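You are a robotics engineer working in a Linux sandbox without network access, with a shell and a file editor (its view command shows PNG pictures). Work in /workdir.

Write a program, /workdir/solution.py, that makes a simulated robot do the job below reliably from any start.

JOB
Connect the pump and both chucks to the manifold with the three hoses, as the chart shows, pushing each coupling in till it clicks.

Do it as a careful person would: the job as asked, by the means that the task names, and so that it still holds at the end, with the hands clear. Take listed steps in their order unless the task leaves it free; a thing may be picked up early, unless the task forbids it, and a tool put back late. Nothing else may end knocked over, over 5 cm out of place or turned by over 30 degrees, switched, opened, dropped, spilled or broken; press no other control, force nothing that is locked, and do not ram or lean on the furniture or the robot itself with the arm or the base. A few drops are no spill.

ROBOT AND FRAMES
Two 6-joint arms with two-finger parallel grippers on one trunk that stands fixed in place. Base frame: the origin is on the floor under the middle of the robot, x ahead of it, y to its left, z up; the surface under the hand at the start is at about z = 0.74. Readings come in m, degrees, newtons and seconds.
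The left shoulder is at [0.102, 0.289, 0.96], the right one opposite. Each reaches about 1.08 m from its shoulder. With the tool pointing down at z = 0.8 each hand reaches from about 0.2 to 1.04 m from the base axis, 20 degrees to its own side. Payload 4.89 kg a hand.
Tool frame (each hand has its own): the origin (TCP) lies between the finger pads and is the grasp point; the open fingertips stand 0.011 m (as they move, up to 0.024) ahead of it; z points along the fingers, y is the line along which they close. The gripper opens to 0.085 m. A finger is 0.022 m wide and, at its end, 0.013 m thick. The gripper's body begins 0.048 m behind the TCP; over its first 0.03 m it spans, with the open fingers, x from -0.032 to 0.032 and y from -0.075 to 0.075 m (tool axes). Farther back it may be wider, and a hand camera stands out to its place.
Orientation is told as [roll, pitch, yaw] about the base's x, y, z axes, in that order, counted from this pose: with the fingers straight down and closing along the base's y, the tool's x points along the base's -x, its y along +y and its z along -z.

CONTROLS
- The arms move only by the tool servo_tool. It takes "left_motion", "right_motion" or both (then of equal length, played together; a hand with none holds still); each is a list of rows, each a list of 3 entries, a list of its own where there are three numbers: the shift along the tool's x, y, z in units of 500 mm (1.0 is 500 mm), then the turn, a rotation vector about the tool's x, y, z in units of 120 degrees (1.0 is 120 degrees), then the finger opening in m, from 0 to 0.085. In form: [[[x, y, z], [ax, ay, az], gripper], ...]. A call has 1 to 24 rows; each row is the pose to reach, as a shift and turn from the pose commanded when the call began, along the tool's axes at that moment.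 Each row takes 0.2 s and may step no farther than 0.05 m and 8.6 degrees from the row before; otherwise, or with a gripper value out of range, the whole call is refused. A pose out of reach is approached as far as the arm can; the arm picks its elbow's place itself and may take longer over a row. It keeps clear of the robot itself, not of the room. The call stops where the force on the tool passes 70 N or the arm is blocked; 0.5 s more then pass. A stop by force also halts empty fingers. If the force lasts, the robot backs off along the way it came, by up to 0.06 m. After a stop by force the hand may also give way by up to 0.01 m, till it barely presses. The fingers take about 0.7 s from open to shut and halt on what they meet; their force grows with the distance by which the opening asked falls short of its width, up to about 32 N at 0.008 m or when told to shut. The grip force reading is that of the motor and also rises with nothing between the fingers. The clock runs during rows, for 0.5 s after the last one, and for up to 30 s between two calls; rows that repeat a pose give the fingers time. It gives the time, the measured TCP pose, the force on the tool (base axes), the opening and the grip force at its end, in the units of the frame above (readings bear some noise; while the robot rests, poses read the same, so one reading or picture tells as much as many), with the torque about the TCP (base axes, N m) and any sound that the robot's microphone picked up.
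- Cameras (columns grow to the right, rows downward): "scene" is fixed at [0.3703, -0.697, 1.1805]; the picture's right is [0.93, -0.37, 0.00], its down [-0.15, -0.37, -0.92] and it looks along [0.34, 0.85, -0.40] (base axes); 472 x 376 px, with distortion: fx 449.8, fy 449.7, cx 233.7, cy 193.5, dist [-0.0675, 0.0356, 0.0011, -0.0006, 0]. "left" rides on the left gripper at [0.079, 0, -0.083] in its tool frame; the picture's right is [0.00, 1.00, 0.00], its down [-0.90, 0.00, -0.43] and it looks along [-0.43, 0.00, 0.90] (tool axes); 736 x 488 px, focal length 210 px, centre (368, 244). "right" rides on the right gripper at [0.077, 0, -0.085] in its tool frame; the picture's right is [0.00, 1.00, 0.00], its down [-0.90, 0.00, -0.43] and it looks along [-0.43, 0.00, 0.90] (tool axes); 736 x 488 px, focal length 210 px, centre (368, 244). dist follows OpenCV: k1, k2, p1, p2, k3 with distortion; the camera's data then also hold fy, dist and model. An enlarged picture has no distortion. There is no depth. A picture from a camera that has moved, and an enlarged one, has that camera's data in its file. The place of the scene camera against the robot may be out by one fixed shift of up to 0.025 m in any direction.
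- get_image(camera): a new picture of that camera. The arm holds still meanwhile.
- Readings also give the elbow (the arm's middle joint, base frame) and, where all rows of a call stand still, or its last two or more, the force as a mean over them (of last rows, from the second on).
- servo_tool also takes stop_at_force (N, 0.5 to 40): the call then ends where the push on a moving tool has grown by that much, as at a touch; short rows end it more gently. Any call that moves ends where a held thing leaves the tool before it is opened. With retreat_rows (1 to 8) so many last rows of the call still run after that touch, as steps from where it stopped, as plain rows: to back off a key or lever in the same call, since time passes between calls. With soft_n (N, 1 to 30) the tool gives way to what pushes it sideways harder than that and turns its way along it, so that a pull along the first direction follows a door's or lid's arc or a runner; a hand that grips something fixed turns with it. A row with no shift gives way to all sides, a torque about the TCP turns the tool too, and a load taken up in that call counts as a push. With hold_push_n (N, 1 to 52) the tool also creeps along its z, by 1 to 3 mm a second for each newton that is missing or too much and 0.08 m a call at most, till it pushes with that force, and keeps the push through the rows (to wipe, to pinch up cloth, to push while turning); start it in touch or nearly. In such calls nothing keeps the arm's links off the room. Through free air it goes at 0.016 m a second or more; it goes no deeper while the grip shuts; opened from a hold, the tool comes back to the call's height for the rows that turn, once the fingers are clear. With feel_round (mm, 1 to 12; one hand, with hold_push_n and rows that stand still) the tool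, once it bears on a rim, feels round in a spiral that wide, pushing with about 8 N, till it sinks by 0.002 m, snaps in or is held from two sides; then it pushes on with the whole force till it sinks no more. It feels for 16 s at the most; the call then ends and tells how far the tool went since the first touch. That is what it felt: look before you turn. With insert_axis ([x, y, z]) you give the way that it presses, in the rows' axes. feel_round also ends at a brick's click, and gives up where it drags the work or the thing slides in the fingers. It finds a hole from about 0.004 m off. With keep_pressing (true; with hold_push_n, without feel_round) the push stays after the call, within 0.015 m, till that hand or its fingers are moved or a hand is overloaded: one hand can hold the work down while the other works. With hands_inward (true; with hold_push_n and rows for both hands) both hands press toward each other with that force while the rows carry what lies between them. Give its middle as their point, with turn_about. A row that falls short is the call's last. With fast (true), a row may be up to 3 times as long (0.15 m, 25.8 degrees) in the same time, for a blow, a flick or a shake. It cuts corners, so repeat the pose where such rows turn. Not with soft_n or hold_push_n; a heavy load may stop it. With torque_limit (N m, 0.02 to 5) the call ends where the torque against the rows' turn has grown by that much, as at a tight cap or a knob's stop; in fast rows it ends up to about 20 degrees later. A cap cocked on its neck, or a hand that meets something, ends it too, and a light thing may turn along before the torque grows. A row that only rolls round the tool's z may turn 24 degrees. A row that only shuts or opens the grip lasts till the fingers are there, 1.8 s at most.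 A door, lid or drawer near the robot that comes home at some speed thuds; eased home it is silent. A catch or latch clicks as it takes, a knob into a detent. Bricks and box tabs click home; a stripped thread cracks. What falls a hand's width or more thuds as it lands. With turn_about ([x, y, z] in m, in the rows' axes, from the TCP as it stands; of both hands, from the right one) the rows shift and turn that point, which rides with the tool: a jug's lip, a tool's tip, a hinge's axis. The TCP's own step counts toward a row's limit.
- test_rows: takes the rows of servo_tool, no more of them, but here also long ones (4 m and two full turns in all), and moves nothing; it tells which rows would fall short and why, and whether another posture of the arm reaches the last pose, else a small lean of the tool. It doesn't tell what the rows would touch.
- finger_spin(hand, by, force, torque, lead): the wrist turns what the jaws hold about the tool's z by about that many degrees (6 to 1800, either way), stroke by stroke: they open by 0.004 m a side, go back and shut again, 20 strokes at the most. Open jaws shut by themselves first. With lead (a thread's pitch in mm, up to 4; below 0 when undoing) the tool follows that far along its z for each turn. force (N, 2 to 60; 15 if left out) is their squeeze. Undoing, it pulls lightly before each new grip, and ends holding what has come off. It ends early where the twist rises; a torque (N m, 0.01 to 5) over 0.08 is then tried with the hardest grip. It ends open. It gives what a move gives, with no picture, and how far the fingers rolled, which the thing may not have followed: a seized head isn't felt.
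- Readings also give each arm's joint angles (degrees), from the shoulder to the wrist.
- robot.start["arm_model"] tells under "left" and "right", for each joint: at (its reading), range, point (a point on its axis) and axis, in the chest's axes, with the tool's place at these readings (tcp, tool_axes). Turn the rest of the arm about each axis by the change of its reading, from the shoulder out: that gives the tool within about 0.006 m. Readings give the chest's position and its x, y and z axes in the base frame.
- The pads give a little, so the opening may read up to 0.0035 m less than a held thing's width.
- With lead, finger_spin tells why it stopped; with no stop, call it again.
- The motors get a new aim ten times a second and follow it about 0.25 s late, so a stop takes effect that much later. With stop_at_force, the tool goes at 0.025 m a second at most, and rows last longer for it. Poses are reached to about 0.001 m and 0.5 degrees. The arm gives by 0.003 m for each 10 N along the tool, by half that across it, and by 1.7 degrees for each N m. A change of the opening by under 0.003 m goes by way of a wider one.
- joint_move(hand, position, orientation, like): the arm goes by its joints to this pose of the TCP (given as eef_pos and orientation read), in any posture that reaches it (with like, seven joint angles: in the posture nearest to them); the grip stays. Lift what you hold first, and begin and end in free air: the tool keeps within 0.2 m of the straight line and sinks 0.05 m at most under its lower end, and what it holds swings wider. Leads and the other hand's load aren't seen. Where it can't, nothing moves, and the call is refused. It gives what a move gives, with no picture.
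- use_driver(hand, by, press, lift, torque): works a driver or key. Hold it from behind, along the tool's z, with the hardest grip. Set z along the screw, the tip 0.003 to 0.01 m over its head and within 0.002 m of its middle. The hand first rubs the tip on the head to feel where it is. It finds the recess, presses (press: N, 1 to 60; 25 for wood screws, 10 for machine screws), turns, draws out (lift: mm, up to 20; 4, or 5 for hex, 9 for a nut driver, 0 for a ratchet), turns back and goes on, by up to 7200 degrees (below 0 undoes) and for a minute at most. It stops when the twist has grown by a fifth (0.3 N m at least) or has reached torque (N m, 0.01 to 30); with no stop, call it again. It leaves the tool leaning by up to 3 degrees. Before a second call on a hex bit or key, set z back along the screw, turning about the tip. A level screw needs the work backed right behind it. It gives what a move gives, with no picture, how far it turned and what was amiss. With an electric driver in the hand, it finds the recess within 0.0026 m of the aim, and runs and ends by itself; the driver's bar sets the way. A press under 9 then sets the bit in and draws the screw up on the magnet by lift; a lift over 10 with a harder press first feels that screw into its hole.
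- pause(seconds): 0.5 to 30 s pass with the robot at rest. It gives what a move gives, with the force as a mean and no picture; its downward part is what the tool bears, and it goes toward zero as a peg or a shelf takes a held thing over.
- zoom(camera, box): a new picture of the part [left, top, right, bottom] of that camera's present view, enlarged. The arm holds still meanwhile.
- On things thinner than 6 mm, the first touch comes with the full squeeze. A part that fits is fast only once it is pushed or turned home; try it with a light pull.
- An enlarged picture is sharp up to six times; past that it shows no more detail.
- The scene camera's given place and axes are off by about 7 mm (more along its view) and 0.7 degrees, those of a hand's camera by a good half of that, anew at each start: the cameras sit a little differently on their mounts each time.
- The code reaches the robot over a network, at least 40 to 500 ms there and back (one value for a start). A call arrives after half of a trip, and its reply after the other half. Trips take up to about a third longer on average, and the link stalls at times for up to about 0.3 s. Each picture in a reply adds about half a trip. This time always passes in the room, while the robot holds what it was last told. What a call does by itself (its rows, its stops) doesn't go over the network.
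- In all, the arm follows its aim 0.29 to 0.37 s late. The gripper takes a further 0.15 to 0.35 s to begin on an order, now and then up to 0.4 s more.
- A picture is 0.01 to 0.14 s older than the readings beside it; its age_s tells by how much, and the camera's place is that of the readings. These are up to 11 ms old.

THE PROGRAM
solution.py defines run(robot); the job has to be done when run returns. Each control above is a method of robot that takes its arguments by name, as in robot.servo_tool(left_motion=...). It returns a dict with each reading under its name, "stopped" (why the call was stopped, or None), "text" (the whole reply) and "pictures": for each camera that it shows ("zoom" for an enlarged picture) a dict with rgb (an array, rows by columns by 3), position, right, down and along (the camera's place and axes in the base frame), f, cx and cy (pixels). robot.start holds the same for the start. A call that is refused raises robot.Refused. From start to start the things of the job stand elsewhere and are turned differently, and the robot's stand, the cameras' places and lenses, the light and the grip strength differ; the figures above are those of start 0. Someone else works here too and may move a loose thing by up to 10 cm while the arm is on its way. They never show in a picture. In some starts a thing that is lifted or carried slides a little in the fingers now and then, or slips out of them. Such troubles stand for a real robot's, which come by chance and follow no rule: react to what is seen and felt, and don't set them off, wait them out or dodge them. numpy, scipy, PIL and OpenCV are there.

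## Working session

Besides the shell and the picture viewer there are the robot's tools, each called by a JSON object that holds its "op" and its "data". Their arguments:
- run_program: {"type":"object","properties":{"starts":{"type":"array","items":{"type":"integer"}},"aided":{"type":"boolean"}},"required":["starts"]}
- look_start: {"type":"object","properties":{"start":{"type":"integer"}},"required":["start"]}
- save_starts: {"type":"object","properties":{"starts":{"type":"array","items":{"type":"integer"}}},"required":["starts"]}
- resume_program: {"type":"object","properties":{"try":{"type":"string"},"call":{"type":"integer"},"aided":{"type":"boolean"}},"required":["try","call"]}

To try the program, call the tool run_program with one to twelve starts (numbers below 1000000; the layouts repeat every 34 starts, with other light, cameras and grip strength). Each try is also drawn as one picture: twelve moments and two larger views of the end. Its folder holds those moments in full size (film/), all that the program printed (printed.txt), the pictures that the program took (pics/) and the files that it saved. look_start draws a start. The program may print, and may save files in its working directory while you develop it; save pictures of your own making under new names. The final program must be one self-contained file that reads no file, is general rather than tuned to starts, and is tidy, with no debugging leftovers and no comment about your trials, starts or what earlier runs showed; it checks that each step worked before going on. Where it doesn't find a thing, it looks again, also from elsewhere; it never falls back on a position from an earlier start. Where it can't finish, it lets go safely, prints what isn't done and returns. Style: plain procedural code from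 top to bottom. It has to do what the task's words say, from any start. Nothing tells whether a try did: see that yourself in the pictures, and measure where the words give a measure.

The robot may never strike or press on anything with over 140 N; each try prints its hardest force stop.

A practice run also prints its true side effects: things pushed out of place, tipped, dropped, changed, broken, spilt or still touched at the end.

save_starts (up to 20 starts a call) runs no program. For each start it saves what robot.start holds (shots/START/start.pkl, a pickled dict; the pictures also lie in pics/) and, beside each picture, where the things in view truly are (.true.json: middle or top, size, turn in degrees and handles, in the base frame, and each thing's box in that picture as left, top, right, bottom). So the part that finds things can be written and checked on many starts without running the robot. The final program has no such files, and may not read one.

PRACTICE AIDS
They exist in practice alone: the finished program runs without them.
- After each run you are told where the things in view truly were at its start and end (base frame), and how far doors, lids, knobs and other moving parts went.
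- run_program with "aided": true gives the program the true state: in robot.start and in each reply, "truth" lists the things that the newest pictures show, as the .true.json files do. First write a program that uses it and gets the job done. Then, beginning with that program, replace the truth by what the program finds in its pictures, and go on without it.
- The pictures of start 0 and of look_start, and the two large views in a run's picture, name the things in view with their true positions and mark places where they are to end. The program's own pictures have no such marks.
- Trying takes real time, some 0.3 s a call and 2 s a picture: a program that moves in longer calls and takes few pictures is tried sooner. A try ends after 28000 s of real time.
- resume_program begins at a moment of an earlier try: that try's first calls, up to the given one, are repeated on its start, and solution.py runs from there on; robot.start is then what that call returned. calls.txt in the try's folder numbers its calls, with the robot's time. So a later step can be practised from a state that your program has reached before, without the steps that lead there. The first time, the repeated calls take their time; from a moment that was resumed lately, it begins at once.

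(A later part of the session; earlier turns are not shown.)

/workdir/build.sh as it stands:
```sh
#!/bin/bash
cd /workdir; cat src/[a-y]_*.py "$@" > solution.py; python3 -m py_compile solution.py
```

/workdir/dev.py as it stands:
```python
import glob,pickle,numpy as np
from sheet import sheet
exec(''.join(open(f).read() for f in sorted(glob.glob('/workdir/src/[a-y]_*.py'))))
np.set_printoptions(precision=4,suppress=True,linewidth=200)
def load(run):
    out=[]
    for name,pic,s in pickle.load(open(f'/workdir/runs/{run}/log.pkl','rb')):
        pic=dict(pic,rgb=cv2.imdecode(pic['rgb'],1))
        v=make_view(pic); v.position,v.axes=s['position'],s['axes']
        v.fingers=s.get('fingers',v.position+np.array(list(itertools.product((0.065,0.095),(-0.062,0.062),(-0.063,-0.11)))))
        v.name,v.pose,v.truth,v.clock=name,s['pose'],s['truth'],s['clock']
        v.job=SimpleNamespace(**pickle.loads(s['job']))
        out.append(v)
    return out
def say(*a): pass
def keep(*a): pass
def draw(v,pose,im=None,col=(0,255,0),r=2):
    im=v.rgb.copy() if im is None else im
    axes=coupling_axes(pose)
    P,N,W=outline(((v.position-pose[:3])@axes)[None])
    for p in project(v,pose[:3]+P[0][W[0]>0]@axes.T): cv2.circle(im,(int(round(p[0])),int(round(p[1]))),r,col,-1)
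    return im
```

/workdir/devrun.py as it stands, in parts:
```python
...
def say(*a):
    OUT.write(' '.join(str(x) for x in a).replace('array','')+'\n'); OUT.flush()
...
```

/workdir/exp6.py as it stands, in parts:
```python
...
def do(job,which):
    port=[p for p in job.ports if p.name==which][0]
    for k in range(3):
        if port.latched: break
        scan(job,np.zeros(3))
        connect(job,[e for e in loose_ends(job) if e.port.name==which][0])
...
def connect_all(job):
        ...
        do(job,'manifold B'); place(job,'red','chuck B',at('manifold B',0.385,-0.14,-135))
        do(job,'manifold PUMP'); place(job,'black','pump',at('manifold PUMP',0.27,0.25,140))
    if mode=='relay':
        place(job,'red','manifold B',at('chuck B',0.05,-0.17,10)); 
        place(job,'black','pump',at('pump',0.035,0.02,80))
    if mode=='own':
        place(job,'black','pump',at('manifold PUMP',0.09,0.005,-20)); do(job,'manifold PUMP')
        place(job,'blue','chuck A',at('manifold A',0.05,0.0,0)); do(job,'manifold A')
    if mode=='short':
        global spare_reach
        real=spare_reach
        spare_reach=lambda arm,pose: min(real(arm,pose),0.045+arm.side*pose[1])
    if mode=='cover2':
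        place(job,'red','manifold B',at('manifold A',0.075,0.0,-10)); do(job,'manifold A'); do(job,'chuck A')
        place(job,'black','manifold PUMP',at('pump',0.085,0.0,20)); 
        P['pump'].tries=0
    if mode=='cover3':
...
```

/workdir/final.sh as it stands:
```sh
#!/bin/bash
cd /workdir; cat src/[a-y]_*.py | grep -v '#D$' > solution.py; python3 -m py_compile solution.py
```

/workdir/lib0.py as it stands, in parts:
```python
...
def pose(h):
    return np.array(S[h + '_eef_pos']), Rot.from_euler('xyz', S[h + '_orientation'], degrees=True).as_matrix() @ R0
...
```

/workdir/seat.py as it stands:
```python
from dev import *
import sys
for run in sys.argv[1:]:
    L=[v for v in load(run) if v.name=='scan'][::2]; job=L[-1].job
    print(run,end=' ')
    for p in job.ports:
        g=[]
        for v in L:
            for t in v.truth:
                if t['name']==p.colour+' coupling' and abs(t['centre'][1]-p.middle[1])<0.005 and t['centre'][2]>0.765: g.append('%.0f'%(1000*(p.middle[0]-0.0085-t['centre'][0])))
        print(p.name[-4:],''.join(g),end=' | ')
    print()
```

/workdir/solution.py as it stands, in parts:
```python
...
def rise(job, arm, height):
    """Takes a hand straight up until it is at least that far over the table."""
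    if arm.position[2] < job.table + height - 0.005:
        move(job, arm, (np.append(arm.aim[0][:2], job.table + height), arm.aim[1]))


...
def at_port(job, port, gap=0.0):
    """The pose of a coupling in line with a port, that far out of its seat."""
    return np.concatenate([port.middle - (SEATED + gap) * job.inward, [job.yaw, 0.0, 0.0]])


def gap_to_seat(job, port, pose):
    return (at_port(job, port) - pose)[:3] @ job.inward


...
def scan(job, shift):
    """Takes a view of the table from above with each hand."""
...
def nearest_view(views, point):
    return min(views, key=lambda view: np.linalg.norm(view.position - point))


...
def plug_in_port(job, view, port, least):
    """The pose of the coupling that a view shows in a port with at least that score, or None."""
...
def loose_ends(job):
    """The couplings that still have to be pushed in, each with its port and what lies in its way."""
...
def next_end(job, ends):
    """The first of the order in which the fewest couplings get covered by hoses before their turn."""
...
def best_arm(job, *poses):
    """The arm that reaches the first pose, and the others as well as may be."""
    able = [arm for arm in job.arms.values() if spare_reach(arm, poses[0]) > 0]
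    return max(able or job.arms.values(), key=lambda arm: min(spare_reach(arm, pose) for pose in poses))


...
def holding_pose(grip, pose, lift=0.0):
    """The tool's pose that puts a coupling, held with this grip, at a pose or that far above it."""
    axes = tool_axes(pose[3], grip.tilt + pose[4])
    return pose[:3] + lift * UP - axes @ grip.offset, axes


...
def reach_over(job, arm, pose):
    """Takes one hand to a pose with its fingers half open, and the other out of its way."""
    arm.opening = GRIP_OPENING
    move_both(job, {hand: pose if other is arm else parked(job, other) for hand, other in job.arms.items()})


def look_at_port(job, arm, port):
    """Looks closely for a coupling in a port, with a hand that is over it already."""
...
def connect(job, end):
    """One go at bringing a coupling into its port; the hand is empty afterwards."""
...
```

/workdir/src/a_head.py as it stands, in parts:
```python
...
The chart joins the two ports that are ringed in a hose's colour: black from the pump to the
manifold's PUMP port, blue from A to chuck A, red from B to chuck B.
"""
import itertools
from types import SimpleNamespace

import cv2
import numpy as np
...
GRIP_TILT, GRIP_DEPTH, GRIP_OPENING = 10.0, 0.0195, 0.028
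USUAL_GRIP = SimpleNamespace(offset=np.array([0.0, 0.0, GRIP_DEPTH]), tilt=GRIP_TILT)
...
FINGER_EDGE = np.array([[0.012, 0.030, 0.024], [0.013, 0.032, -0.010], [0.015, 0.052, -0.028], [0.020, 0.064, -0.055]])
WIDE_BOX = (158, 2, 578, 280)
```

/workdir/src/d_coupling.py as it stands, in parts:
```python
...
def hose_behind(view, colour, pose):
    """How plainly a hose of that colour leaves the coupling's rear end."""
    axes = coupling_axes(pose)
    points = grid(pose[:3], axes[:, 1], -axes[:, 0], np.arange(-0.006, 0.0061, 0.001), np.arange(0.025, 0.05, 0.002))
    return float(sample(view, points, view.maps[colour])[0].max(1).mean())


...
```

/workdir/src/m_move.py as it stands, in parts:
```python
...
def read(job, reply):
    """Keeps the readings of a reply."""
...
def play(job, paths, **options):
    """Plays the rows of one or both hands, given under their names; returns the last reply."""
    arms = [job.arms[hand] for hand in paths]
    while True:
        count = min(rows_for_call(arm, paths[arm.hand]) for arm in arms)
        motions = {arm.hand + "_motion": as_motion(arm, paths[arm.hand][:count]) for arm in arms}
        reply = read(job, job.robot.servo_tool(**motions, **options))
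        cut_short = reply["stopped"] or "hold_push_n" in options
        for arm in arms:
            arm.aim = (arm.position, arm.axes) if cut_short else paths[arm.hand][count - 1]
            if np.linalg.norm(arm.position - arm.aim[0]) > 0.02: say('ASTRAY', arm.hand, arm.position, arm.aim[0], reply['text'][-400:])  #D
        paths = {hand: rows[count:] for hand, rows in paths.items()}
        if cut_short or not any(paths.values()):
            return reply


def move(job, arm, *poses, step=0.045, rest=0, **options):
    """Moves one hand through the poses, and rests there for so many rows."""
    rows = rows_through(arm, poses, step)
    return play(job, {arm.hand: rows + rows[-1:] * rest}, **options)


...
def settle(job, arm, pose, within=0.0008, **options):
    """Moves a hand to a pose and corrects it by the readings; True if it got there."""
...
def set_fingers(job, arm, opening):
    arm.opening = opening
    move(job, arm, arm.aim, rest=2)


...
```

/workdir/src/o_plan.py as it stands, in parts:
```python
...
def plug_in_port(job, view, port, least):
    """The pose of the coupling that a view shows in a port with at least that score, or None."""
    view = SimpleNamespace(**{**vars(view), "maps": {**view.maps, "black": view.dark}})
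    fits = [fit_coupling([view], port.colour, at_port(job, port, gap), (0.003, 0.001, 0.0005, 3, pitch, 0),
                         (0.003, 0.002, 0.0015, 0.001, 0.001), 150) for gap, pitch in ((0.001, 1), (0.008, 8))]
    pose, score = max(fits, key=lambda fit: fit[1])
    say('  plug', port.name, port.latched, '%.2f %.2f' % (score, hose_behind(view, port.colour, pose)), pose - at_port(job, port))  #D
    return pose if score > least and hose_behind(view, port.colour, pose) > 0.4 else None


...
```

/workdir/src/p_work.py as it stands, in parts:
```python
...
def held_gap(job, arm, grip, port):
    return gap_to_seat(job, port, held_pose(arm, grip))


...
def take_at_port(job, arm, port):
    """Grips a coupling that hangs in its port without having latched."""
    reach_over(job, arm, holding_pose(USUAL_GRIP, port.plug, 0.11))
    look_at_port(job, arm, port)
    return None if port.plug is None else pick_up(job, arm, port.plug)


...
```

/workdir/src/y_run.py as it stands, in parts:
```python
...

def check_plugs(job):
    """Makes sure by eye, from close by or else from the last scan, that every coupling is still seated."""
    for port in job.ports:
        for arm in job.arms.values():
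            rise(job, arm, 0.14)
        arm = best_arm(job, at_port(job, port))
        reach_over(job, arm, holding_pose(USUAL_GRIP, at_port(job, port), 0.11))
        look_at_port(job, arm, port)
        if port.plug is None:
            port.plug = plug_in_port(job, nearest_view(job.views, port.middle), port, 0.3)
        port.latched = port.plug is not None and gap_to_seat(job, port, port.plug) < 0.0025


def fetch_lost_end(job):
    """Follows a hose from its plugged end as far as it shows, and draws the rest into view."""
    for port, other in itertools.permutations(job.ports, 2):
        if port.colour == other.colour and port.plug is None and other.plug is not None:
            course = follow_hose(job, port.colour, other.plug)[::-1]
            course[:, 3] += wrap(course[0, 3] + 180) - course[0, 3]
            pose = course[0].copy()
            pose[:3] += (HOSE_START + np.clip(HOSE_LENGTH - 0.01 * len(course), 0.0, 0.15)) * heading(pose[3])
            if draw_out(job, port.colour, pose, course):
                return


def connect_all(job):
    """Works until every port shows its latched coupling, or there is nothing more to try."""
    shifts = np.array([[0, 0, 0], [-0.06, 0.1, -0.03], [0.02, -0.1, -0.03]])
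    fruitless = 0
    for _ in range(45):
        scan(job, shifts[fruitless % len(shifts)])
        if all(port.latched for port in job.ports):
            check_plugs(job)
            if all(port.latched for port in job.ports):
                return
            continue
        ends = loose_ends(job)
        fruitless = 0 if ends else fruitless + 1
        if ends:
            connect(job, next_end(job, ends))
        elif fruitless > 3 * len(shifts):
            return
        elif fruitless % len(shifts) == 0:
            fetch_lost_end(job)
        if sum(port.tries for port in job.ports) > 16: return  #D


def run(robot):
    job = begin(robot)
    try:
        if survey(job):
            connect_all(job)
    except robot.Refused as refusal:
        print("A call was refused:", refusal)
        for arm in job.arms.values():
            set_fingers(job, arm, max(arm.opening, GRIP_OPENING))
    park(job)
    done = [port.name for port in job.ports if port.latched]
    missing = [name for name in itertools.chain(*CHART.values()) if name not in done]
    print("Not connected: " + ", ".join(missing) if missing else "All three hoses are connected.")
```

```bash
cd /workdir && awk '/CONNECT manifold B right/{f=1} f' runs/019_start43/out.txt | grep -v '^  seen\|^  order\|^  plug' | grep '^ASTRAY\|^CONNECT\|^  \|joint\|elbow' | grep -v '^left_\|^chest' | sed 's/  */ /g' | cut -c1-150 | head -48; grep -m1 -A12 ASTRAY runs/019_start43/out.txt | cut -c1-300
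```

```text
CONNECT manifold B right [ 0.7795 -0.2151 0.7487 31.1559 0. 0. ] True t=197.9 call=123
 hover [ 0.7795 -0.2148 31.3885] 0.96 [-0. 0.0003 0.2327] {} 
 down -0.0001 [ 0.3 0.7 -0.8]
 closed 0.0173 [ 0.24 -0.15 -0.1 ]
 carried 0.0173 [ 0.1 -0.1 -0.5] None None
 held [(([ 0.0012, -0.0041, 20.2027]), 0.79), (([ 0.0008, -0.0034, 19.283 ]), 0.73)] tip 0.0055 
 LAY [0.8252 0.0118 0.7487 0.0179 0. 0. ]
 carried 0.0166 [ 0.3 -0.2 -1.2] None None
ASTRAY right [0.8284 0.0105 0.8165] [0.8298 0.0118 0.8602] 19.6, 81.6, 0.0, 1.1, 73.3, 86.8, 19.2]
right_elbow: [0.453, -0.2726, 1.0236]
right hand out of reach, approached as far as the arm can: row 2 (row 2: joint 3 at its end (1 is at the shoulder); short by 0.043 m and 0.0 degrees)
right joints allow a turn about the tool's z of: [150.0, -190.0]
ASTRAY right [ 0.7984 -0.1788 1.0157] [ 0.8015 -0.1757 1.0602] , 0.02]
right_joint angles: [8.1, 40.2, 0.0, 53.7, 93.9, 89.9, 8.1]
right_elbow: [0.3275, -0.3734, 1.2865]
left joints allow a turn about the tool's z of: [180.0, -170.0]
right joints allow a turn about the tool's z of: [160.0, -180.0]
CONNECT manifold B left [0.8254 0.0123 0.7487 6.1419 0. 0. ] True t=224.5 call=139
ASTRAY right [ 0.5963 -0.4712 0.9952] [ 0.6 -0.47 1.0402] ight_gripper_width: 0.0277
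right_joint angles: [-21.7, 3.3, 0.0, 112.0, 124.9, 85.9, -21.3]
right_elbow: [0.0838, -0.4213, 1.3856]
left joints allow a turn about the tool's z of: [200.0, -140.0]
right joints allow a turn about the tool's z of: [190.0, -150.0]
 hover [0.8264 0.012 5.9862] 0.96 [ 0.001 -0.0003 -0.1557] {} 
 down -0.0003 [-0.4 0.8 -0.4]
 closed 0.0174 [0.1 0.2 0.07]
 carried 0.0174 [ 1.1 -0.5 0.2] None None
 held [(([ 0.0003, -0.0003, 0.3421]), 0.81), (([ 0.0008, -0.0006, 1.1783]), 0.8)] tip -0.0001 
 push -0.0009 [-1.8 0.4 -0.6] True snap 0.0163
 pull 0.0008 [ 9.13 -1.76 -1.26]
 seat 0.0003 [-1.5 0.1 -0.5] True None
ASTRAY right [ 0.7974 -0.1775 1.0187] [ 0.8015 -0.1757 1.0602] t: [0.01, 0.0, -0.04]
right_joint angles: [8.2, 39.6, 0.0, 54.4, 94.5, 89.8, 8.4]
right_elbow: [0.3271, -0.3741, 1.2856]
left joints allow a turn about the tool's z of: [180.0, -170.0]
right joints allow a turn about the tool's z of: [160.0, -180.0]
CONNECT chuck B right [ 0.8223 -0.2464 0.7487 -33.2052 0. 0. ] True t=256.3 call=159
ASTRAY right [ 0.8171 -0.2455 0.8349] [ 0.8195 -0.2446 0.8779] , 0.0, 0.02]
right_joint angles: [4.9, 44.9, 0.0, 76.0, 129.0, 96.0, 37.8]
right_elbow: [0.3579, -0.3891, 1.2605]
left joints allow a turn about the tool's z of: [150.0, -190.0]
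right joints allow a turn about the tool's z of: [130.0, -210.0]
ASTRAY right [ 0.8177 -0.2446 0.8003] [ 0.8195 -0.2446 0.8429] .1, -33.3]
right_joint angles: [5.0, 47.7, 0.0, 76.8, 132.5, 96.0, 37.9]
right_elbow: [0.3745, -0.3827, 1.2458]
right joints allow a turn about the tool's z of: [130.0, -210.0]
 hover [ 0.8222 -0.2464 -33.2707] 0.95 [-0.0001 0.0001 -0.0654] {} 
 down -0.0011 [-0.9 0.5 -0.3]
ASTRAY right [0.8284 0.0105 0.8165] [0.8298 0.0118 0.8602] 19.6, 81.6, 0.0, 1.1, 73.3, 86.8, 19.2]
right_elbow: [0.453, -0.2726, 1.0236]
right hand out of reach, approached as far as the arm can: row 2 (row 2: joint 3 at its end (1 is at the shoulder); short by 0.043 m and 0.0 degrees)
right joints allow a turn about the tool's z of: [150.0, -190.0]
chest position: [0.0001, -0.0, 0.96]
chest axes: [[1.0, 0.0, -0.0001], [0.0, 1.0, 0.0], [0.0001, 0.0, 1.0]]
ASTRAY right [ 0.7984 -0.1788  1.0157] [ 0.8015 -0.1757  1.0602] , 0.02]
right_gripper_width: 0.0277
right_gripper_force: 0.1
right_joint angles: [8.1, 40.2, 0.0, 53.7, 93.9, 89.9, 8.1]
right_elbow: [0.3275, -0.3734, 1.2865]
left joints allow a turn about the tool's z of: [180.0, -170.0]
right joints allow a turn about the tool's z of: [160.0, -180.0]
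```

View /workdir/runs/019_start43/film.png

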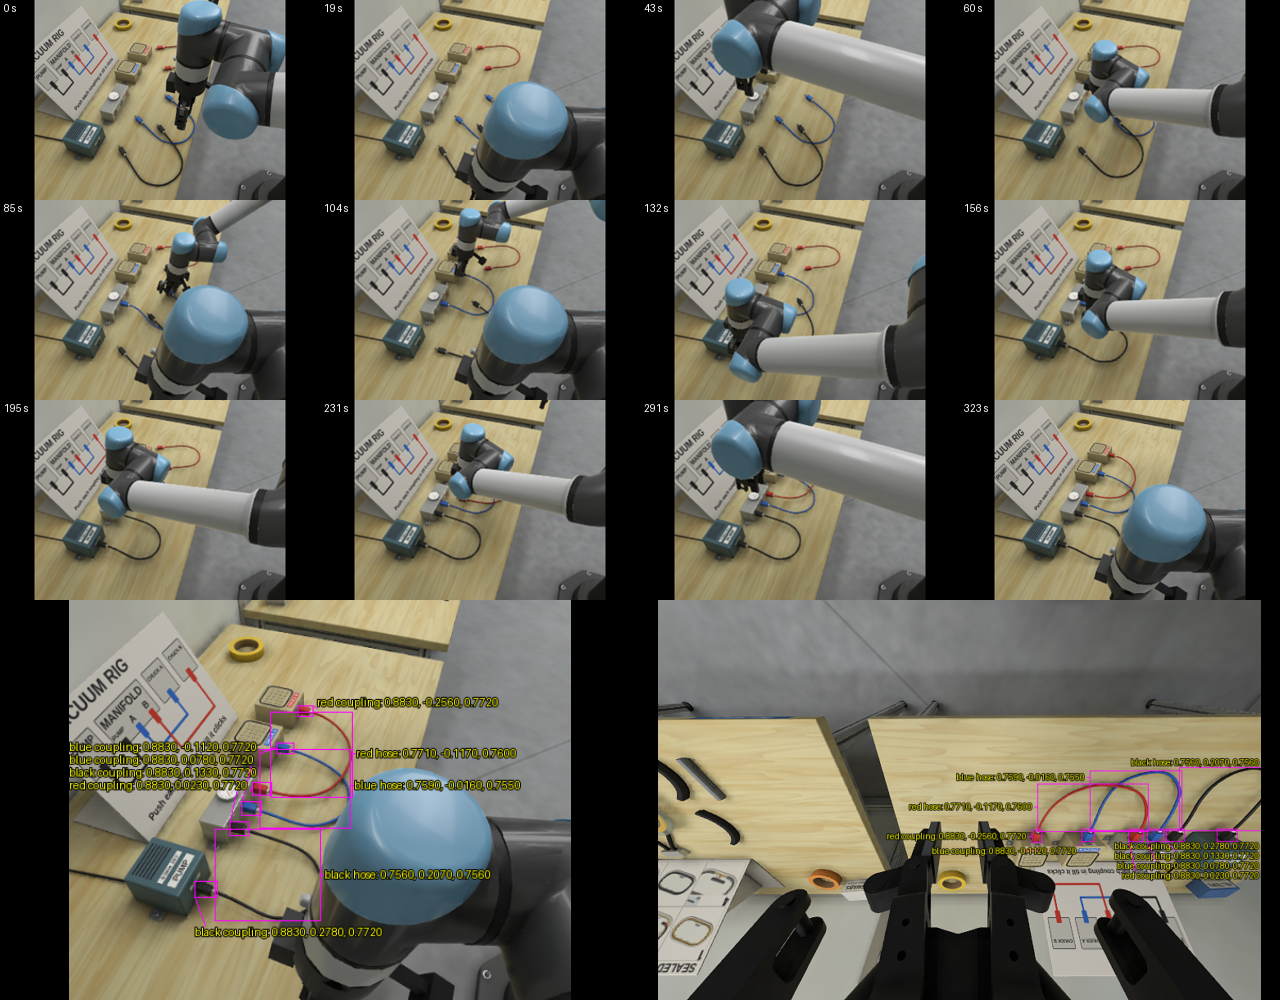

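```bash
cd /workdir && python3 - <<'E'
p='src/m_move.py'; s=open(p).read()
old=s[s.index('        cut_short = reply["stopped"]'):s.index('        paths = {hand: rows[count:]')]
new='''        missed = max(np.linalg.norm(arm.position - paths[arm.hand][count - 1][0]) for arm in arms)
        cut_short = reply["stopped"] or "out of reach" in reply["text"] or missed > 0.015 or "hold_push_n" in options
        if 'out of reach' in reply['text'] or missed > 0.015 and not reply['stopped']: say('  !!ASTRAY', missed, [l[:150] for l in reply['text'].split(chr(10)) if 'reach' in l])  #D
        for arm in arms:
            arm.aim = (arm.position, arm.axes) if cut_short else paths[arm.hand][count - 1]
'''
s=s.replace(old,new)
open(p,'w').write(s)
E
grep -l ASTRAY runs/0{09,1?}_*/out.txt; sed -n '/^def play/,/^def move(/p' src/m_move.py | cut -c1-140; grep -h '^  held' runs/01[4-9]_*/out.txt | sed 's/[][(),]/ /g' | awk '{p=($9>$5+0.08)?$8:$4; if(p>4||p<-4) printf "%.0f ", p}'
```

```text
runs/019_start43/out.txt
def play(job, paths, **options):
    """Plays the rows of one or both hands, given under their names; returns the last reply."""
    arms = [job.arms[hand] for hand in paths]
    while True:
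        count = min(rows_for_call(arm, paths[arm.hand]) for arm in arms)
        motions = {arm.hand + "_motion": as_motion(arm, paths[arm.hand][:count]) for arm in arms}
        reply = read(job, job.robot.servo_tool(**motions, **options))
        missed = max(np.linalg.norm(arm.position - paths[arm.hand][count - 1][0]) for arm in arms)
        cut_short = reply["stopped"] or "out of reach" in reply["text"] or missed > 0.015 or "hold_push_n" in options
        if 'out of reach' in reply['text'] or missed > 0.015 and not reply['stopped']: say('  !!ASTRAY', missed, [l[:150] for l in reply['te
        for arm in arms:
            arm.aim = (arm.position, arm.axes) if cut_short else paths[arm.hand][count - 1]
        paths = {hand: rows[count:] for hand, rows in paths.items()}
        if cut_short or not any(paths.values()):
            return reply


def move(job, arm, *poses, step=0.045, rest=0, **options):
5 8 4 5 4 14 21 4 15 20 4 20 
```

```bash
cd /workdir && python3 - <<'E'
p='src/y_run.py'; s=open(p).read()
a=s.index('def check_plugs'); b=s.index('def fetch_lost_end')
s=s[:a]+'''def check_plugs(job):
    """Looks closely at every port; a coupling counts as latched only while it shows in its seat."""
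    for port in job.ports:
        for arm in job.arms.values():
            rise(job, arm, 0.14)
        arm = best_arm(job, at_port(job, port))
        reach_over(job, arm, holding_pose(USUAL_GRIP, at_port(job, port), 0.11))
        look_at_port(job, arm, port)
        if port.plug is None and port.latched:
            port.plug = plug_in_port(job, nearest_view(job.views, port.middle), port, 0.3)
        if port.plug is None or gap_to_seat(job, port, port.plug) > 0.0025:
            port.latched = False


'''+s[b:]
a=s.index('def connect_all'); b=s.index('def run(')
s=s[:a]+'''def connect_all(job):
    """Works until every port shows its latched coupling, or there is nothing more to try."""
    fruitless = 0
    for _ in range(MOST_GOES):
        scan(job, SCAN_SHIFTS[fruitless % 3])
        ends = loose_ends(job)
        fruitless = 0 if ends else fruitless + 1
        if ends:
            connect(job, next_end(job, ends))
        elif fruitless % 3 == 1:
            check_plugs(job)
            if all(port.latched for port in job.ports) or fruitless > 9:
                return
        elif fruitless % 3 == 0:
            fetch_lost_end(job)
        if sum(port.tries for port in job.ports) > 20: return  #D


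'''+s[b:]
open(p,'w').write(s)
p='src/a_head.py'; s=open(p).read()
s=s.replace('''WIDE_BOX = (158, 2, 578, 280)
''','''
WIDE_BOX = (158, 2, 578, 280)  # the part of a hand camera's picture that is clear of the gripper
SCAN_SHIFTS = np.array([[0.0, 0.0, 0.0], [-0.06, 0.1, -0.03], [0.02, -0.1, -0.03]])  # three places to look from
MOST_GOES = 45
''')
s=s.replace('''manifold's PUMP port, blue from A to chuck A, red from B to chuck B.
"""''','''manifold's PUMP port, blue from A to chuck A, red from B to chuck B.

The hand cameras first find the six ports, which also calibrates their mounts. Then, one coupling at
a time, the program looks at the table, grips a coupling, checks how it sits in the fingers, pushes it
in until it clicks and tries it with a light pull. At the end it looks closely at every port.
"""''')
open(p,'w').write(s)
E
./final.sh; awk 'length>122{print FNR": "length}' solution.py; grep -n 'say(\|keep(\|truth\|clock\|#D' solution.py; sed -n '/^def push(/,/^def easy_to_grip/p' solution.py; sed -n '/the job$/,$p' solution.py
```

```text
398: 124
660: 123
750: 124
858: 124
def push(job, arm, position, axes):
    """Pushes the held coupling towards a place beyond its seat, until it bears hard."""
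    return move(job, arm, (position, axes), step=0.002, rest=1, stop_at_force=20)


def push_home(job, arm, grip, port):
    """Pushes the held coupling in, feeling for the hole if it meets the rim; True if it has clicked home."""
    position, axes = holding_pose(grip, at_port(job, port, -0.009))
    reply = push(job, arm, position, axes)
    if not clicks(reply) and holds_coupling(arm) and held_gap(job, arm, grip, port) > 0.0065:
        move(job, arm, (arm.position - 0.002 * job.inward, axes))
        reply = move(job, arm, arm.aim, rest=3, hold_push_n=26, feel_round=4, insert_axis=(axes.T @ job.inward).tolist())
    port.clicked = clicks(reply) or (port.clicked and held_gap(job, arm, grip, port) < 0.002)
    return port.clicked and holds_coupling(arm)


def bears_pull(job, arm):
    """Tries the held coupling with a light pull and presses it to its seat again; True if it held."""
    seated, axes = arm.position, arm.aim[1]
    for distance in (0.0035, 0.005, 0.0065):
        move(job, arm, (seated - distance * job.inward, axes), step=0.002, rest=2)
        if arm.force @ job.inward > 4.5:
            reply = push(job, arm, seated + 0.009 * job.inward, axes)
            if not reply["stopped"]:
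                move(job, arm, (arm.position, axes))
            return holds_coupling(arm)
    return False


def line_up(job, arm, grip, port):
    """Checks the grip before a port and brings the nipple close to it; returns the grip and whether it will do."""
    seen = None
    if settle(job, arm, holding_pose(grip, at_port(job, port, 0.05)), within=0.005, step=0.015, rest=1):
        seen = see_grip(job, arm, port.colour, grip) if holds_coupling(arm) else None
    if seen is None or seen.offset[2] > GRIP_DEPTH + 0.006 or abs(seen.tilt - GRIP_TILT) > 8:
        return seen or grip, False
    move(job, arm, holding_pose(seen, at_port(job, port, 0.022)), step=0.015)
    return seen, settle(job, arm, holding_pose(seen, at_port(job, port, 0.017))) and holds_coupling(arm)


def plug_in(job, arm, grip, port):
    """Brings the held coupling into its port, or else lays it down to be gripped anew."""
    for _ in range(3):
        gap = held_gap(job, arm, grip, port)
        if gap > 0.016:
            port.clicked = False
            grip, ready = line_up(job, arm, grip, port)
            if not ready:
                break
        else:
            move(job, arm, holding_pose(grip, at_port(job, port, gap)))
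        port.latched = push_home(job, arm, grip, port) and bears_pull(job, arm)
        if port.latched or not holds_coupling(arm):
            return
        move(job, arm, holding_pose(grip, at_port(job, port, 0.025)), step=0.003, stop_at_force=20)
        if held_gap(job, arm, grip, port) < 0.02:
            return
    if holds_coupling(arm):
        lay_down(job, arm, grip, port.colour)


def place_to_take_hose(job, course, turn):
    """The first place along a hose with room for the fingers, as its index and the tool's yaw, or None."""
    across, along = np.r_[-0.029:-0.0075:0.002, 0.008:0.03:0.002], np.r_[-0.013:0.014:0.002]
    for index, place in enumerate(course[2:24], 2):
        beside = grid(place[:3], heading(place[3] + 90), heading(place[3]), across, along)
        yaw = min(wrap(place[3]) + np.array([-180, 0, 180]), key=lambda way: abs(way + turn / 2))
        if (scanned(job, "table", beside).min() > 0.5
                and fingers_fit(job, np.append(place[:2], job.table + HOSE_GRIP_HEIGHT), tool_axes(yaw, 0))
                and sum((scanned(job, other, beside) > 0.7).sum() for other in COLOURS) < 4):
            return index, yaw
    return None


def within_slack(job, colour, goal, length):
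    """The goal, brought so near the hose's plugged end that this length of hose stays slack."""
    for port in job.ports:
        if port.colour == colour and port.plug is not None:
            away = (goal - port.plug[:3]) * [1, 1, 0]
            return goal - away * max(0.0, 1.0 - max(0.85 * length, 0.12) / np.linalg.norm(away))
    return goal


def draw_out(job, colour, pose, course):
    """Takes a hose near its coupling and draws that to a free place; False if there is no room for it."""
    turn = np.clip(np.clip(pose[3], -45, 45) - pose[3], -70, 70)
    found = place_to_take_hose(job, course, turn)
    if found is None:
        return False
    index, yaw = found
    position = np.append(course[index, :2], job.table + HOSE_GRIP_HEIGHT)
    spot = free_spot(job, colour, pose, course, sideways=max(1.0, index / 5))
    if np.linalg.norm((spot - pose)[:2]) < 0.03:
        spot[:3] -= 0.03 * heading(pose[3])
    goal = spot[:3] + Rotation.from_euler("z", turn, degrees=True).apply(position - pose[:3])
    goal = within_slack(job, colour, goal, HOSE_LENGTH - 0.01 * index - np.linalg.norm((pose - course[0])[:2]))
    goal[2] = position[2] + 0.008
    arm = best_arm(job, course[index], np.append(goal, course[index, 3:]))
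    reach_over(job, arm, (position + 0.1 * UP, tool_axes(yaw, 0)))
    if come_down(job, arm, (position, tool_axes(yaw, 0))) < 0.004:
        set_fingers(job, arm, 0.0)
        if 0.001 < arm.width < 0.009:
            move(job, arm, (position + 0.008 * UP, tool_axes(yaw, 0)), (goal, tool_axes(yaw + turn, 0)),
                 (goal - 0.005 * UP, tool_axes(yaw + turn, 0)), step=0.01, stop_at_force=5)
        set_fingers(job, arm, GRIP_OPENING)
    return True


def easy_to_grip(job, end):
# ---------------------------------------------------------------- the job

def check_plugs(job):
    """Looks closely at every port; a coupling counts as latched only while it shows in its seat."""
    for port in job.ports:
        for arm in job.arms.values():
            rise(job, arm, 0.14)
        arm = best_arm(job, at_port(job, port))
        reach_over(job, arm, holding_pose(USUAL_GRIP, at_port(job, port), 0.11))
        look_at_port(job, arm, port)
        if port.plug is None and port.latched:
            port.plug = plug_in_port(job, nearest_view(job.views, port.middle), port, 0.3)
        if port.plug is None or gap_to_seat(job, port, port.plug) > 0.0025:
            port.latched = False


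def fetch_lost_end(job):
    """Follows a hose from its plugged end as far as it shows, and draws the rest into view."""
    for port, other in itertools.permutations(job.ports, 2):
        if port.colour == other.colour and port.plug is None and other.plug is not None:
            course = follow_hose(job, port.colour, other.plug)[::-1]
            course[:, 3] += wrap(course[0, 3] + 180) - course[0, 3]
            pose = course[0].copy()
            pose[:3] += (HOSE_START + np.clip(HOSE_LENGTH - 0.01 * len(course), 0.0, 0.15)) * heading(pose[3])
            if draw_out(job, port.colour, pose, course):
                return


def connect_all(job):
    """Works until every port shows its latched coupling, or there is nothing more to try."""
    fruitless = 0
    for _ in range(MOST_GOES):
        scan(job, SCAN_SHIFTS[fruitless % 3])
        ends = loose_ends(job)
        fruitless = 0 if ends else fruitless + 1
        if ends:
            connect(job, next_end(job, ends))
        elif fruitless % 3 == 1:
            check_plugs(job)
            if all(port.latched for port in job.ports) or fruitless > 9:
                return
        elif fruitless % 3 == 0:
            fetch_lost_end(job)


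def run(robot):
    job = begin(robot)
    try:
        if survey(job):
            connect_all(job)
    except robot.Refused as refusal:
        print("A call was refused:", refusal)
        for arm in job.arms.values():
            set_fingers(job, arm, max(arm.opening, GRIP_OPENING))
    park(job)
    done = [port.name for port in job.ports if port.latched]
    missing = [name for name in itertools.chain(*CHART.values()) if name not in done]
    print("Not connected: " + ", ".join(missing) if missing else "All three hoses are connected.")
```

```bash
cd /workdir && python3 - <<'E'
p='src/o_plan.py'; s=open(p).read()
s=s.replace('''    return pose if score > least and hose_behind(view, port.colour, pose) > 0.4 else None
''','''    if score < least or hose_behind(view, port.colour, pose) < 0.4:
        return None
    pose[:3] += min(0.0, gap_to_seat(job, port, pose)) * job.inward
    return pose
''')
open(p,'w').write(s)
s=open('exp6.py').read()
s=s.replace("""    if mode=='short':""","""    if mode=='tug':
        for which,gap in (('pump',0.0068),('chuck A',0.0062),('manifold B',0.0075)):
            do(job,which); port=P[which]; arm=best_arm(job,at_port(job,port))
            rise(job,arm,0.12); grip=take_at_port(job,arm,port)
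            if grip: move(job,arm,holding_pose(grip,at_port(job,port,gap)),step=0.002,rest=2); say('TUG',which,held_gap(job,arm,grip,port))
            set_fingers(job,arm,GRIP_OPENING); port.plug=at_port(job,port)
    if mode=='jam':
        global push_home
        real_push=push_home; offs=[(0,0,9,0),(0,0.003,0,0),(0,0,0,8),(0.004,0,0,0),(0,0,-9,0),(0.007,0,0,0)]; done=[]
        def push_home(job,arm,grip,port):
            if port.name in done: return real_push(job,arm,grip,port)
            dy,dz,yaw,pitch=offs[len(done)]; done.append(port.name); say('  JAM',dy,dz,yaw,pitch)
            global at_port
            real_at=at_port; off=np.array([0,dy-0.028*np.radians(yaw),dz-0.028*np.radians(pitch),yaw,pitch,0])
            at_port=lambda job,port,gap=0.0: real_at(job,port,gap)+off
            settle(job,arm,holding_pose(grip,at_port(job,port,0.017)))
            ok=real_push(job,arm,grip,port); at_port=real_at
            return ok
    if mode=='short':""")
s=s[:s.index('MODES=[')]+"MODES=[(0.363,'half'),(0.478,'tug'),(0.248,'jam'),(0.555,'jam'),(0.309,'tug')]\n"
open('exp9.py','w').write(s)
E
./build.sh devrun.py exp9.py
```

```text
(no output)
```

{"op": "run_program", "data": {"starts": [5,7,14,6,19], "aided": true}}

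```text
start 5: the program ran to its end; ended at 367 s after 238 calls; force stops 0; side effects: none; picture: runs/020_start5/film.png
truly, at the start (base frame, m): black hose middle [0.597, 0.247, 0.744]; black coupling middle [0.698, 0.362, 0.748], turned -75.0 degrees; black coupling middle [0.742, 0.198, 0.748], turned -75.0 degrees; blue hose middle [0.654, 0.078, 0.744]; blue coupling middle [0.786, 0.154, 0.748], turned -94.0 degrees; blue coupling middle [0.775, -0.016, 0.748], turned -94.0 degrees; red hose middle [0.666, -0.22, 0.744]; red coupling middle [0.799, -0.145, 0.748], turned -94.0 degrees; red coupling middle [0.785, -0.314, 0.748], turned -94.0 degrees
truly, at the end (base frame, m): black hose middle [0.721, 0.243, 0.754]; black coupling middle [0.848, 0.314, 0.771], turned -90.0 degrees; black coupling middle [0.848, 0.169, 0.771], turned -90.0 degrees; blue hose middle [0.724, 0.017, 0.756]; blue coupling middle [0.848, 0.114, 0.772], turned -90.0 degrees; blue coupling middle [0.848, -0.076, 0.772], turned -90.0 degrees; red hose middle [0.736, -0.081, 0.76]; red coupling middle [0.848, 0.059, 0.772], turned -90.0 degrees; red coupling middle [0.848, -0.221, 0.772], turned -90.0 degrees
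All three hoses are connected.

start 7: the program ran to its end; ended at 374 s after 265 calls; force stops 0; side effects: none; picture: runs/020_start7/film.png
truly, at the start (base frame, m): black hose middle [0.708, 0.38, 0.744]; black coupling middle [0.826, 0.477, 0.748], turned -84.0 degrees; black coupling middle [0.842, 0.307, 0.748], turned -84.0 degrees; blue hose middle [0.694, 0.074, 0.744]; blue coupling middle [0.813, 0.169, 0.748], turned -85.0 degrees; blue coupling middle [0.827, 0.0, 0.748], turned -85.0 degrees; red hose middle [0.618, -0.113, 0.744]; red coupling middle [0.77, -0.129, 0.748], turned -130.0 degrees; red coupling middle [0.661, -0.259, 0.748], turned -130.0 degrees
truly, at the end (base frame, m): black hose middle [0.756, 0.276, 0.755]; black coupling middle [0.883, 0.349, 0.771], turned -90.0 degrees; black coupling middle [0.883, 0.204, 0.772], turned -90.0 degrees; blue hose middle [0.759, 0.053, 0.756]; blue coupling middle [0.883, 0.149, 0.772], turned -90.0 degrees; blue coupling middle [0.882, -0.041, 0.772], turned -90.0 degrees; red hose middle [0.77, -0.046, 0.76]; red coupling middle [0.881, 0.094, 0.772], turned -89.0 degrees; red coupling middle [0.883, -0.186, 0.772], turned -91.0 degrees
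All three hoses are connected.

start 14: the program ran to its end; ended at 385 s after 240 calls; force stops 0; side effects: none; picture: runs/020_start14/film.png
truly, at the start (base frame, m): black hose middle [0.587, 0.125, 0.744]; black coupling middle [0.676, 0.249, 0.748], turned -70.0 degrees; black coupling middle [0.736, 0.089, 0.748], turned -70.0 degrees; blue hose middle [0.597, -0.141, 0.744]; blue coupling middle [0.665, -0.028, 0.748], turned -56.0 degrees; blue coupling middle [0.76, -0.169, 0.748], turned -56.0 degrees; red hose middle [0.516, -0.257, 0.742]; red coupling middle [0.667, -0.243, 0.748], turned -119.0 degrees; red coupling middle [0.586, -0.392, 0.748], turned -118.0 degrees
truly, at the end (base frame, m): black hose middle [0.686, 0.136, 0.756]; black coupling middle [0.813, 0.208, 0.772], turned -90.0 degrees; black coupling middle [0.812, 0.063, 0.772], turned -90.0 degrees; blue hose middle [0.695, -0.061, 0.755]; blue coupling middle [0.813, 0.008, 0.772], turned -90.0 degrees; blue coupling middle [0.813, -0.182, 0.772], turned -90.0 degrees; red hose middle [0.701, -0.187, 0.758]; red coupling middle [0.813, -0.048, 0.772], turned -89.0 degrees; red coupling middle [0.813, -0.327, 0.772], turned -90.0 degrees
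All three hoses are connected.

start 6: the program ran to its end; ended at 393 s after 240 calls; force stops 0; side effects: none; picture: runs/020_start6/film.png
truly, at the start (base frame, m): black hose middle [0.652, 0.508, 0.744]; black coupling middle [0.798, 0.554, 0.748], turned -106.0 degrees; black coupling middle [0.749, 0.391, 0.748], turned -106.0 degrees; blue hose middle [0.633, 0.178, 0.744]; blue coupling middle [0.753, 0.272, 0.748], turned -86.0 degrees; blue coupling middle [0.766, 0.102, 0.748], turned -86.0 degrees; red hose middle [0.727, -0.18, 0.744]; red coupling middle [0.798, -0.045, 0.748], turned -62.0 degrees; red coupling middle [0.879, -0.195, 0.748], turned -61.0 degrees
truly, at the end (base frame, m): black hose middle [0.721, 0.382, 0.756]; black coupling middle [0.848, 0.455, 0.772], turned -90.0 degrees; black coupling middle [0.848, 0.31, 0.772], turned -90.0 degrees; blue hose middle [0.724, 0.16, 0.755]; blue coupling middle [0.848, 0.255, 0.772], turned -90.0 degrees; blue coupling middle [0.847, 0.065, 0.772], turned -90.0 degrees; red hose middle [0.735, 0.06, 0.76]; red coupling middle [0.848, 0.2, 0.772], turned -88.0 degrees; red coupling middle [0.848, -0.08, 0.772], turned -90.0 degrees
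All three hoses are connected.

start 19: the program ran to its end; ended at 507 s after 331 calls; force stops 0; side effects: none; picture: runs/020_start19/film.png
truly, at the start (base frame, m): black hose middle [0.611, 0.198, 0.744]; black coupling middle [0.693, 0.311, 0.748], turned -63.0 degrees; black coupling middle [0.771, 0.159, 0.748], turned -63.0 degrees; blue hose middle [0.566, 0.046, 0.744]; blue coupling middle [0.697, 0.124, 0.748], turned -93.0 degrees; blue coupling middle [0.688, -0.046, 0.748], turned -93.0 degrees; red hose middle [0.546, -0.239, 0.744]; red coupling middle [0.682, -0.17, 0.748], turned -97.0 degrees; red coupling middle [0.662, -0.339, 0.748], turned -97.0 degrees
truly, at the end (base frame, m): black hose middle [0.687, 0.227, 0.755]; black coupling middle [0.812, 0.278, 0.771], turned -90.0 degrees; black coupling middle [0.813, 0.133, 0.772], turned -90.0 degrees; blue hose middle [0.688, -0.019, 0.756]; blue coupling middle [0.812, 0.078, 0.772], turned -90.0 degrees; blue coupling middle [0.811, -0.112, 0.772], turned -90.0 degrees; red hose middle [0.699, -0.116, 0.76]; red coupling middle [0.811, 0.023, 0.772], turned -89.0 degrees; red coupling middle [0.812, -0.256, 0.772], turned -91.0 degrees
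All three hoses are connected.
```

```bash
cd /workdir && python3 odd2.py 020 | cut -c1-230; python3 seat.py 020_start{5,7,19,14,6}; grep -h 'TUG' runs/020_*/out.txt | tr '\n' ' '; for s in 7 19; do grep '^  plug' runs/020_start$s/out.txt | sed 's/  */ /g' | cut -d' ' -f3-9 | tr '\n' ';'; echo; done
```

```text
== runs/020_start5 7 goes 1 surveys END t=367.1 call=238
    None hover down closed carried held hover DRAW down hose drawn hover down closed carried held ["{'black': 1.0}"]
   === GO None  []
   pump left  t=140.2 down closed push pull seat ['push0.0010snap']
   chuck B right  t=166.9 down closed push pull seat ['push-0.0001snap']
== runs/020_start6 7 goes 1 surveys END t=393.4 call=240
    None  []
   === GO None  []
   manifold A left  t=51.6 hover down closed carried held JAM push back held push pull seat ['push0.0040', 'push-0.0015snap']
   chuck A left  t=104.3 hover down closed carried held JAM push feel pull seat ['push0.0116', 'push-0.0008snap']
   manifold PUMP left  t=147.6 hover down closed carried held JAM push back held push pull seat ['push0.0045', 'push-0.0008snap']
   pump left  t=196.6 hover down closed carried held JAM push feel pull seat ['push0.0128', 'push-0.0006snap']
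   manifold B left  t=241.4 hover down closed carried held JAM push back held push pull seat ['push0.0034', 'push-0.0018snap']
   chuck B right  t=292.6 hover down closed carried held JAM push feel back held push pull seat ['push0.0127', 'push0.0123', 'push-0.0004snap']
== runs/020_start7 8 goes 1 surveys END t=373.7 call=265
    None  []
   pump left  t=46.0 hover down closed carried held push pull seat down closed TUG ['push-0.0009snap']
   chuck A right  t=92.6 hover down closed carried held push pull seat down closed TUG ['push-0.0006snap']
   manifold B left  t=138.8 hover down closed carried held push pull seat down closed TUG ['push-0.0002snap']
   === GO None  []
   pump left  t=318.4 down closed push pull seat ['push0.0007']
== runs/020_start14 8 goes 1 surveys END t=384.6 call=240
    None  []
   === GO None  []
   pump left  t=46.9 hover down closed carried held JAM push back held push pull seat ['push0.0055', 'push-0.0005snap']
   manifold PUMP left  t=92.7 hover down closed carried held JAM push feel pull seat ['push0.0130', 'push-0.0001snap']
   manifold A left  t=136.3 hover down closed carried held JAM push back held push pull seat ["{'black': 0.1}", 'push0.0046', 'push-0.0003snap']
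   chuck A right  t=183.3 hover DRAW down hose drawn ["{'black': 0.8}"]
   chuck A right  t=208.8 hover down closed carried held JAM push feel pull seat ['push0.0125', 'push-0.0008snap']
   manifold B right  t=246.8 hover down closed carried held JAM push back held push pull seat ['push0.0061', 'push0.0003snap']
   chuck B right  t=289.4 hover down closed carried held JAM push feel back held push pull seat ['push0.0114', 'push0.0112', 'push-0.0017snap']
== runs/020_start19 13 goes 1 surveys END t=507.4 call=331
    None  []
   pump left  t=47.9 hover down closed !!STOP carried [': the held thing left the tool']
   pump left  t=70.1 hover down closed carried held push pull seat down closed TUG ['push0.0008snap']
   chuck A right  t=121.8 hover down closed !!STOP carried [': the held thing left the tool']
   chuck A right  t=144.1 hover down closed carried held push pull seat down closed TUG ['push0.0000snap']
   manifold B left  t=194.6 hover down closed carried held push pull seat down closed TUG ['push0.0001snap']
   === GO None  []
   manifold A left  t=282.5 hover DRAW down hose drawn ["{'black': 1.0}"]
   manifold PUMP left  t=344.5 hover down closed !!STOP carried [': the held thing left the tool']
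   manifold PUMP left  t=367.0 hover down closed carried []
   pump left  t=449.3 down closed push pull seat ['push0.0017']
020_start5 pump 555-1-1-1-1-1-1 | PUMP -0-0-0 | ld A -1 | ld B -0-0 | ck A -0-0-0-0 | ck B 55-0-0-0-0-0 | 
020_start7 pump 66666660 | PUMP 0000 | ld A 00000 | ld B 222222 | ck A 1111111 | ck B -0-0-0 | 
020_start19 pump 777777777770 | PUMP -1-1-1 | ld A 000000 | ld B 111111111 | ck A 1111111111 | ck B -0-0-0-0-0-0-0-0 | 
020_start14 pump 0000000 | PUMP 111111 | ld A -0-0-0-0-0 | ld B -0-0 | ck A -1-1-1 | ck B -1 | 
020_start6 pump 000 | PUMP -0-0-0-0 | ld A -1-1-1-1-1-1 | ld B -1-1 | ck A 00000 | ck B -1 | 
TUG pump 0.006408478559617007 TUG chuck A 0.0011286983249771856 TUG manifold B 0.0012139966265505822 TUG pump 0.005625618081341268 TUG chuck A 0.0008049484676579591 TUG manifold B 0.0009590238675449929 pump True 0.48 1.00 [ 0.0012 -0.0011;chuck A True 0.84 1.00 [ 0.0024;manifold B True 0.82 1.00 [ 0.0032;pump True 0.57 1.00 [-0.0067 0.0002 0.;manifold PUMP True 0.83 1.00 [ 0.0034;manifold A True 0.83 1.00 [ 0.0026;manifold B True 0.81 1.00 [-0.0017 -0.0005;chuck A True 0.76 0.92 [ 0.0039;chuck B True 0.84 1.00 [ 0.0026;pump False 0.58 1.00 [-0.0064 -0.0002 0.0001;pump True 0.47 1.00 [-0.0013 0.0002 -0.;manifold PUMP True 0.82 1.00 [ 0.0023;manifold A True 0.81 1.00 [ 0.003;manifold B True 0.81 1.00 [-0.0016 -0.0003;chuck A True 0.75 0.92 [ 0.0033;chuck B True 0.84 1.00 [ 0.0021;
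pump True 0.50 1.00 [-0.0007 -0.0008 0.0001;chuck A True 0.83 1.00 [ 0.0024;manifold B True 0.82 1.00 [ 0.0027;pump True 0.58 1.00 [-0.0086 -0.0004 0.0002;manifold PUMP True 0.83 1.00 [0.0027 0.0003;manifold A True 0.82 1.00 [ 0.0022;manifold B True 0.77 1.00 [-0.0017 -0.0006;chuck A True 0.76 0.92 [ 0.0036;chuck B True 0.83 1.00 [0.0023 0.0001;pump False 0.57 1.00 [-0.0086 -0.0001 -0.0006;pump True 0.47 1.00 [-0.0015 0.0001 -0.;manifold PUMP True 0.81 1.00 [ 0.0024;manifold A True 0.82 1.00 [ 0.0024;manifold B True 0.77 1.00 [-0.0016 -0.0004;chuck A True 0.76 0.92 [ 0.0033;chuck B True 0.84 1.00 [ 0.0028;
```

```bash
cd /workdir && cat final.sh && ./final.sh && wc -l solution.py && grep -nE 'say\(|keep\(|#D|truth|pickle|open\(' solution.py; python3 -c "import ast;ast.parse(open('solution.py').read());print('ok')"; ls
```

```text
#!/bin/bash
cd /workdir; cat src/[a-y]_*.py | grep -v '#D$' > solution.py; python3 -m py_compile solution.py
1094 solution.py
ok
__pycache__
build.sh
dev.py
devrun.py
exp1.py
exp2.py
exp3.py
exp4.py
exp5.py
exp6.py
exp7.py
exp8.py
exp9.py
final.sh
geo.py
lib0.py
odd.py
odd2.py
pics
plugs.py
runs
seat.py
sheet.py
shots
show.py
solution.py
src
start0
t1.py
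t10.py
t11.py
t12.py
t13.py
t2.py
t3.py
t4.py
t5.py
t6.py
t7.py
t8.py
t9.py
v
```

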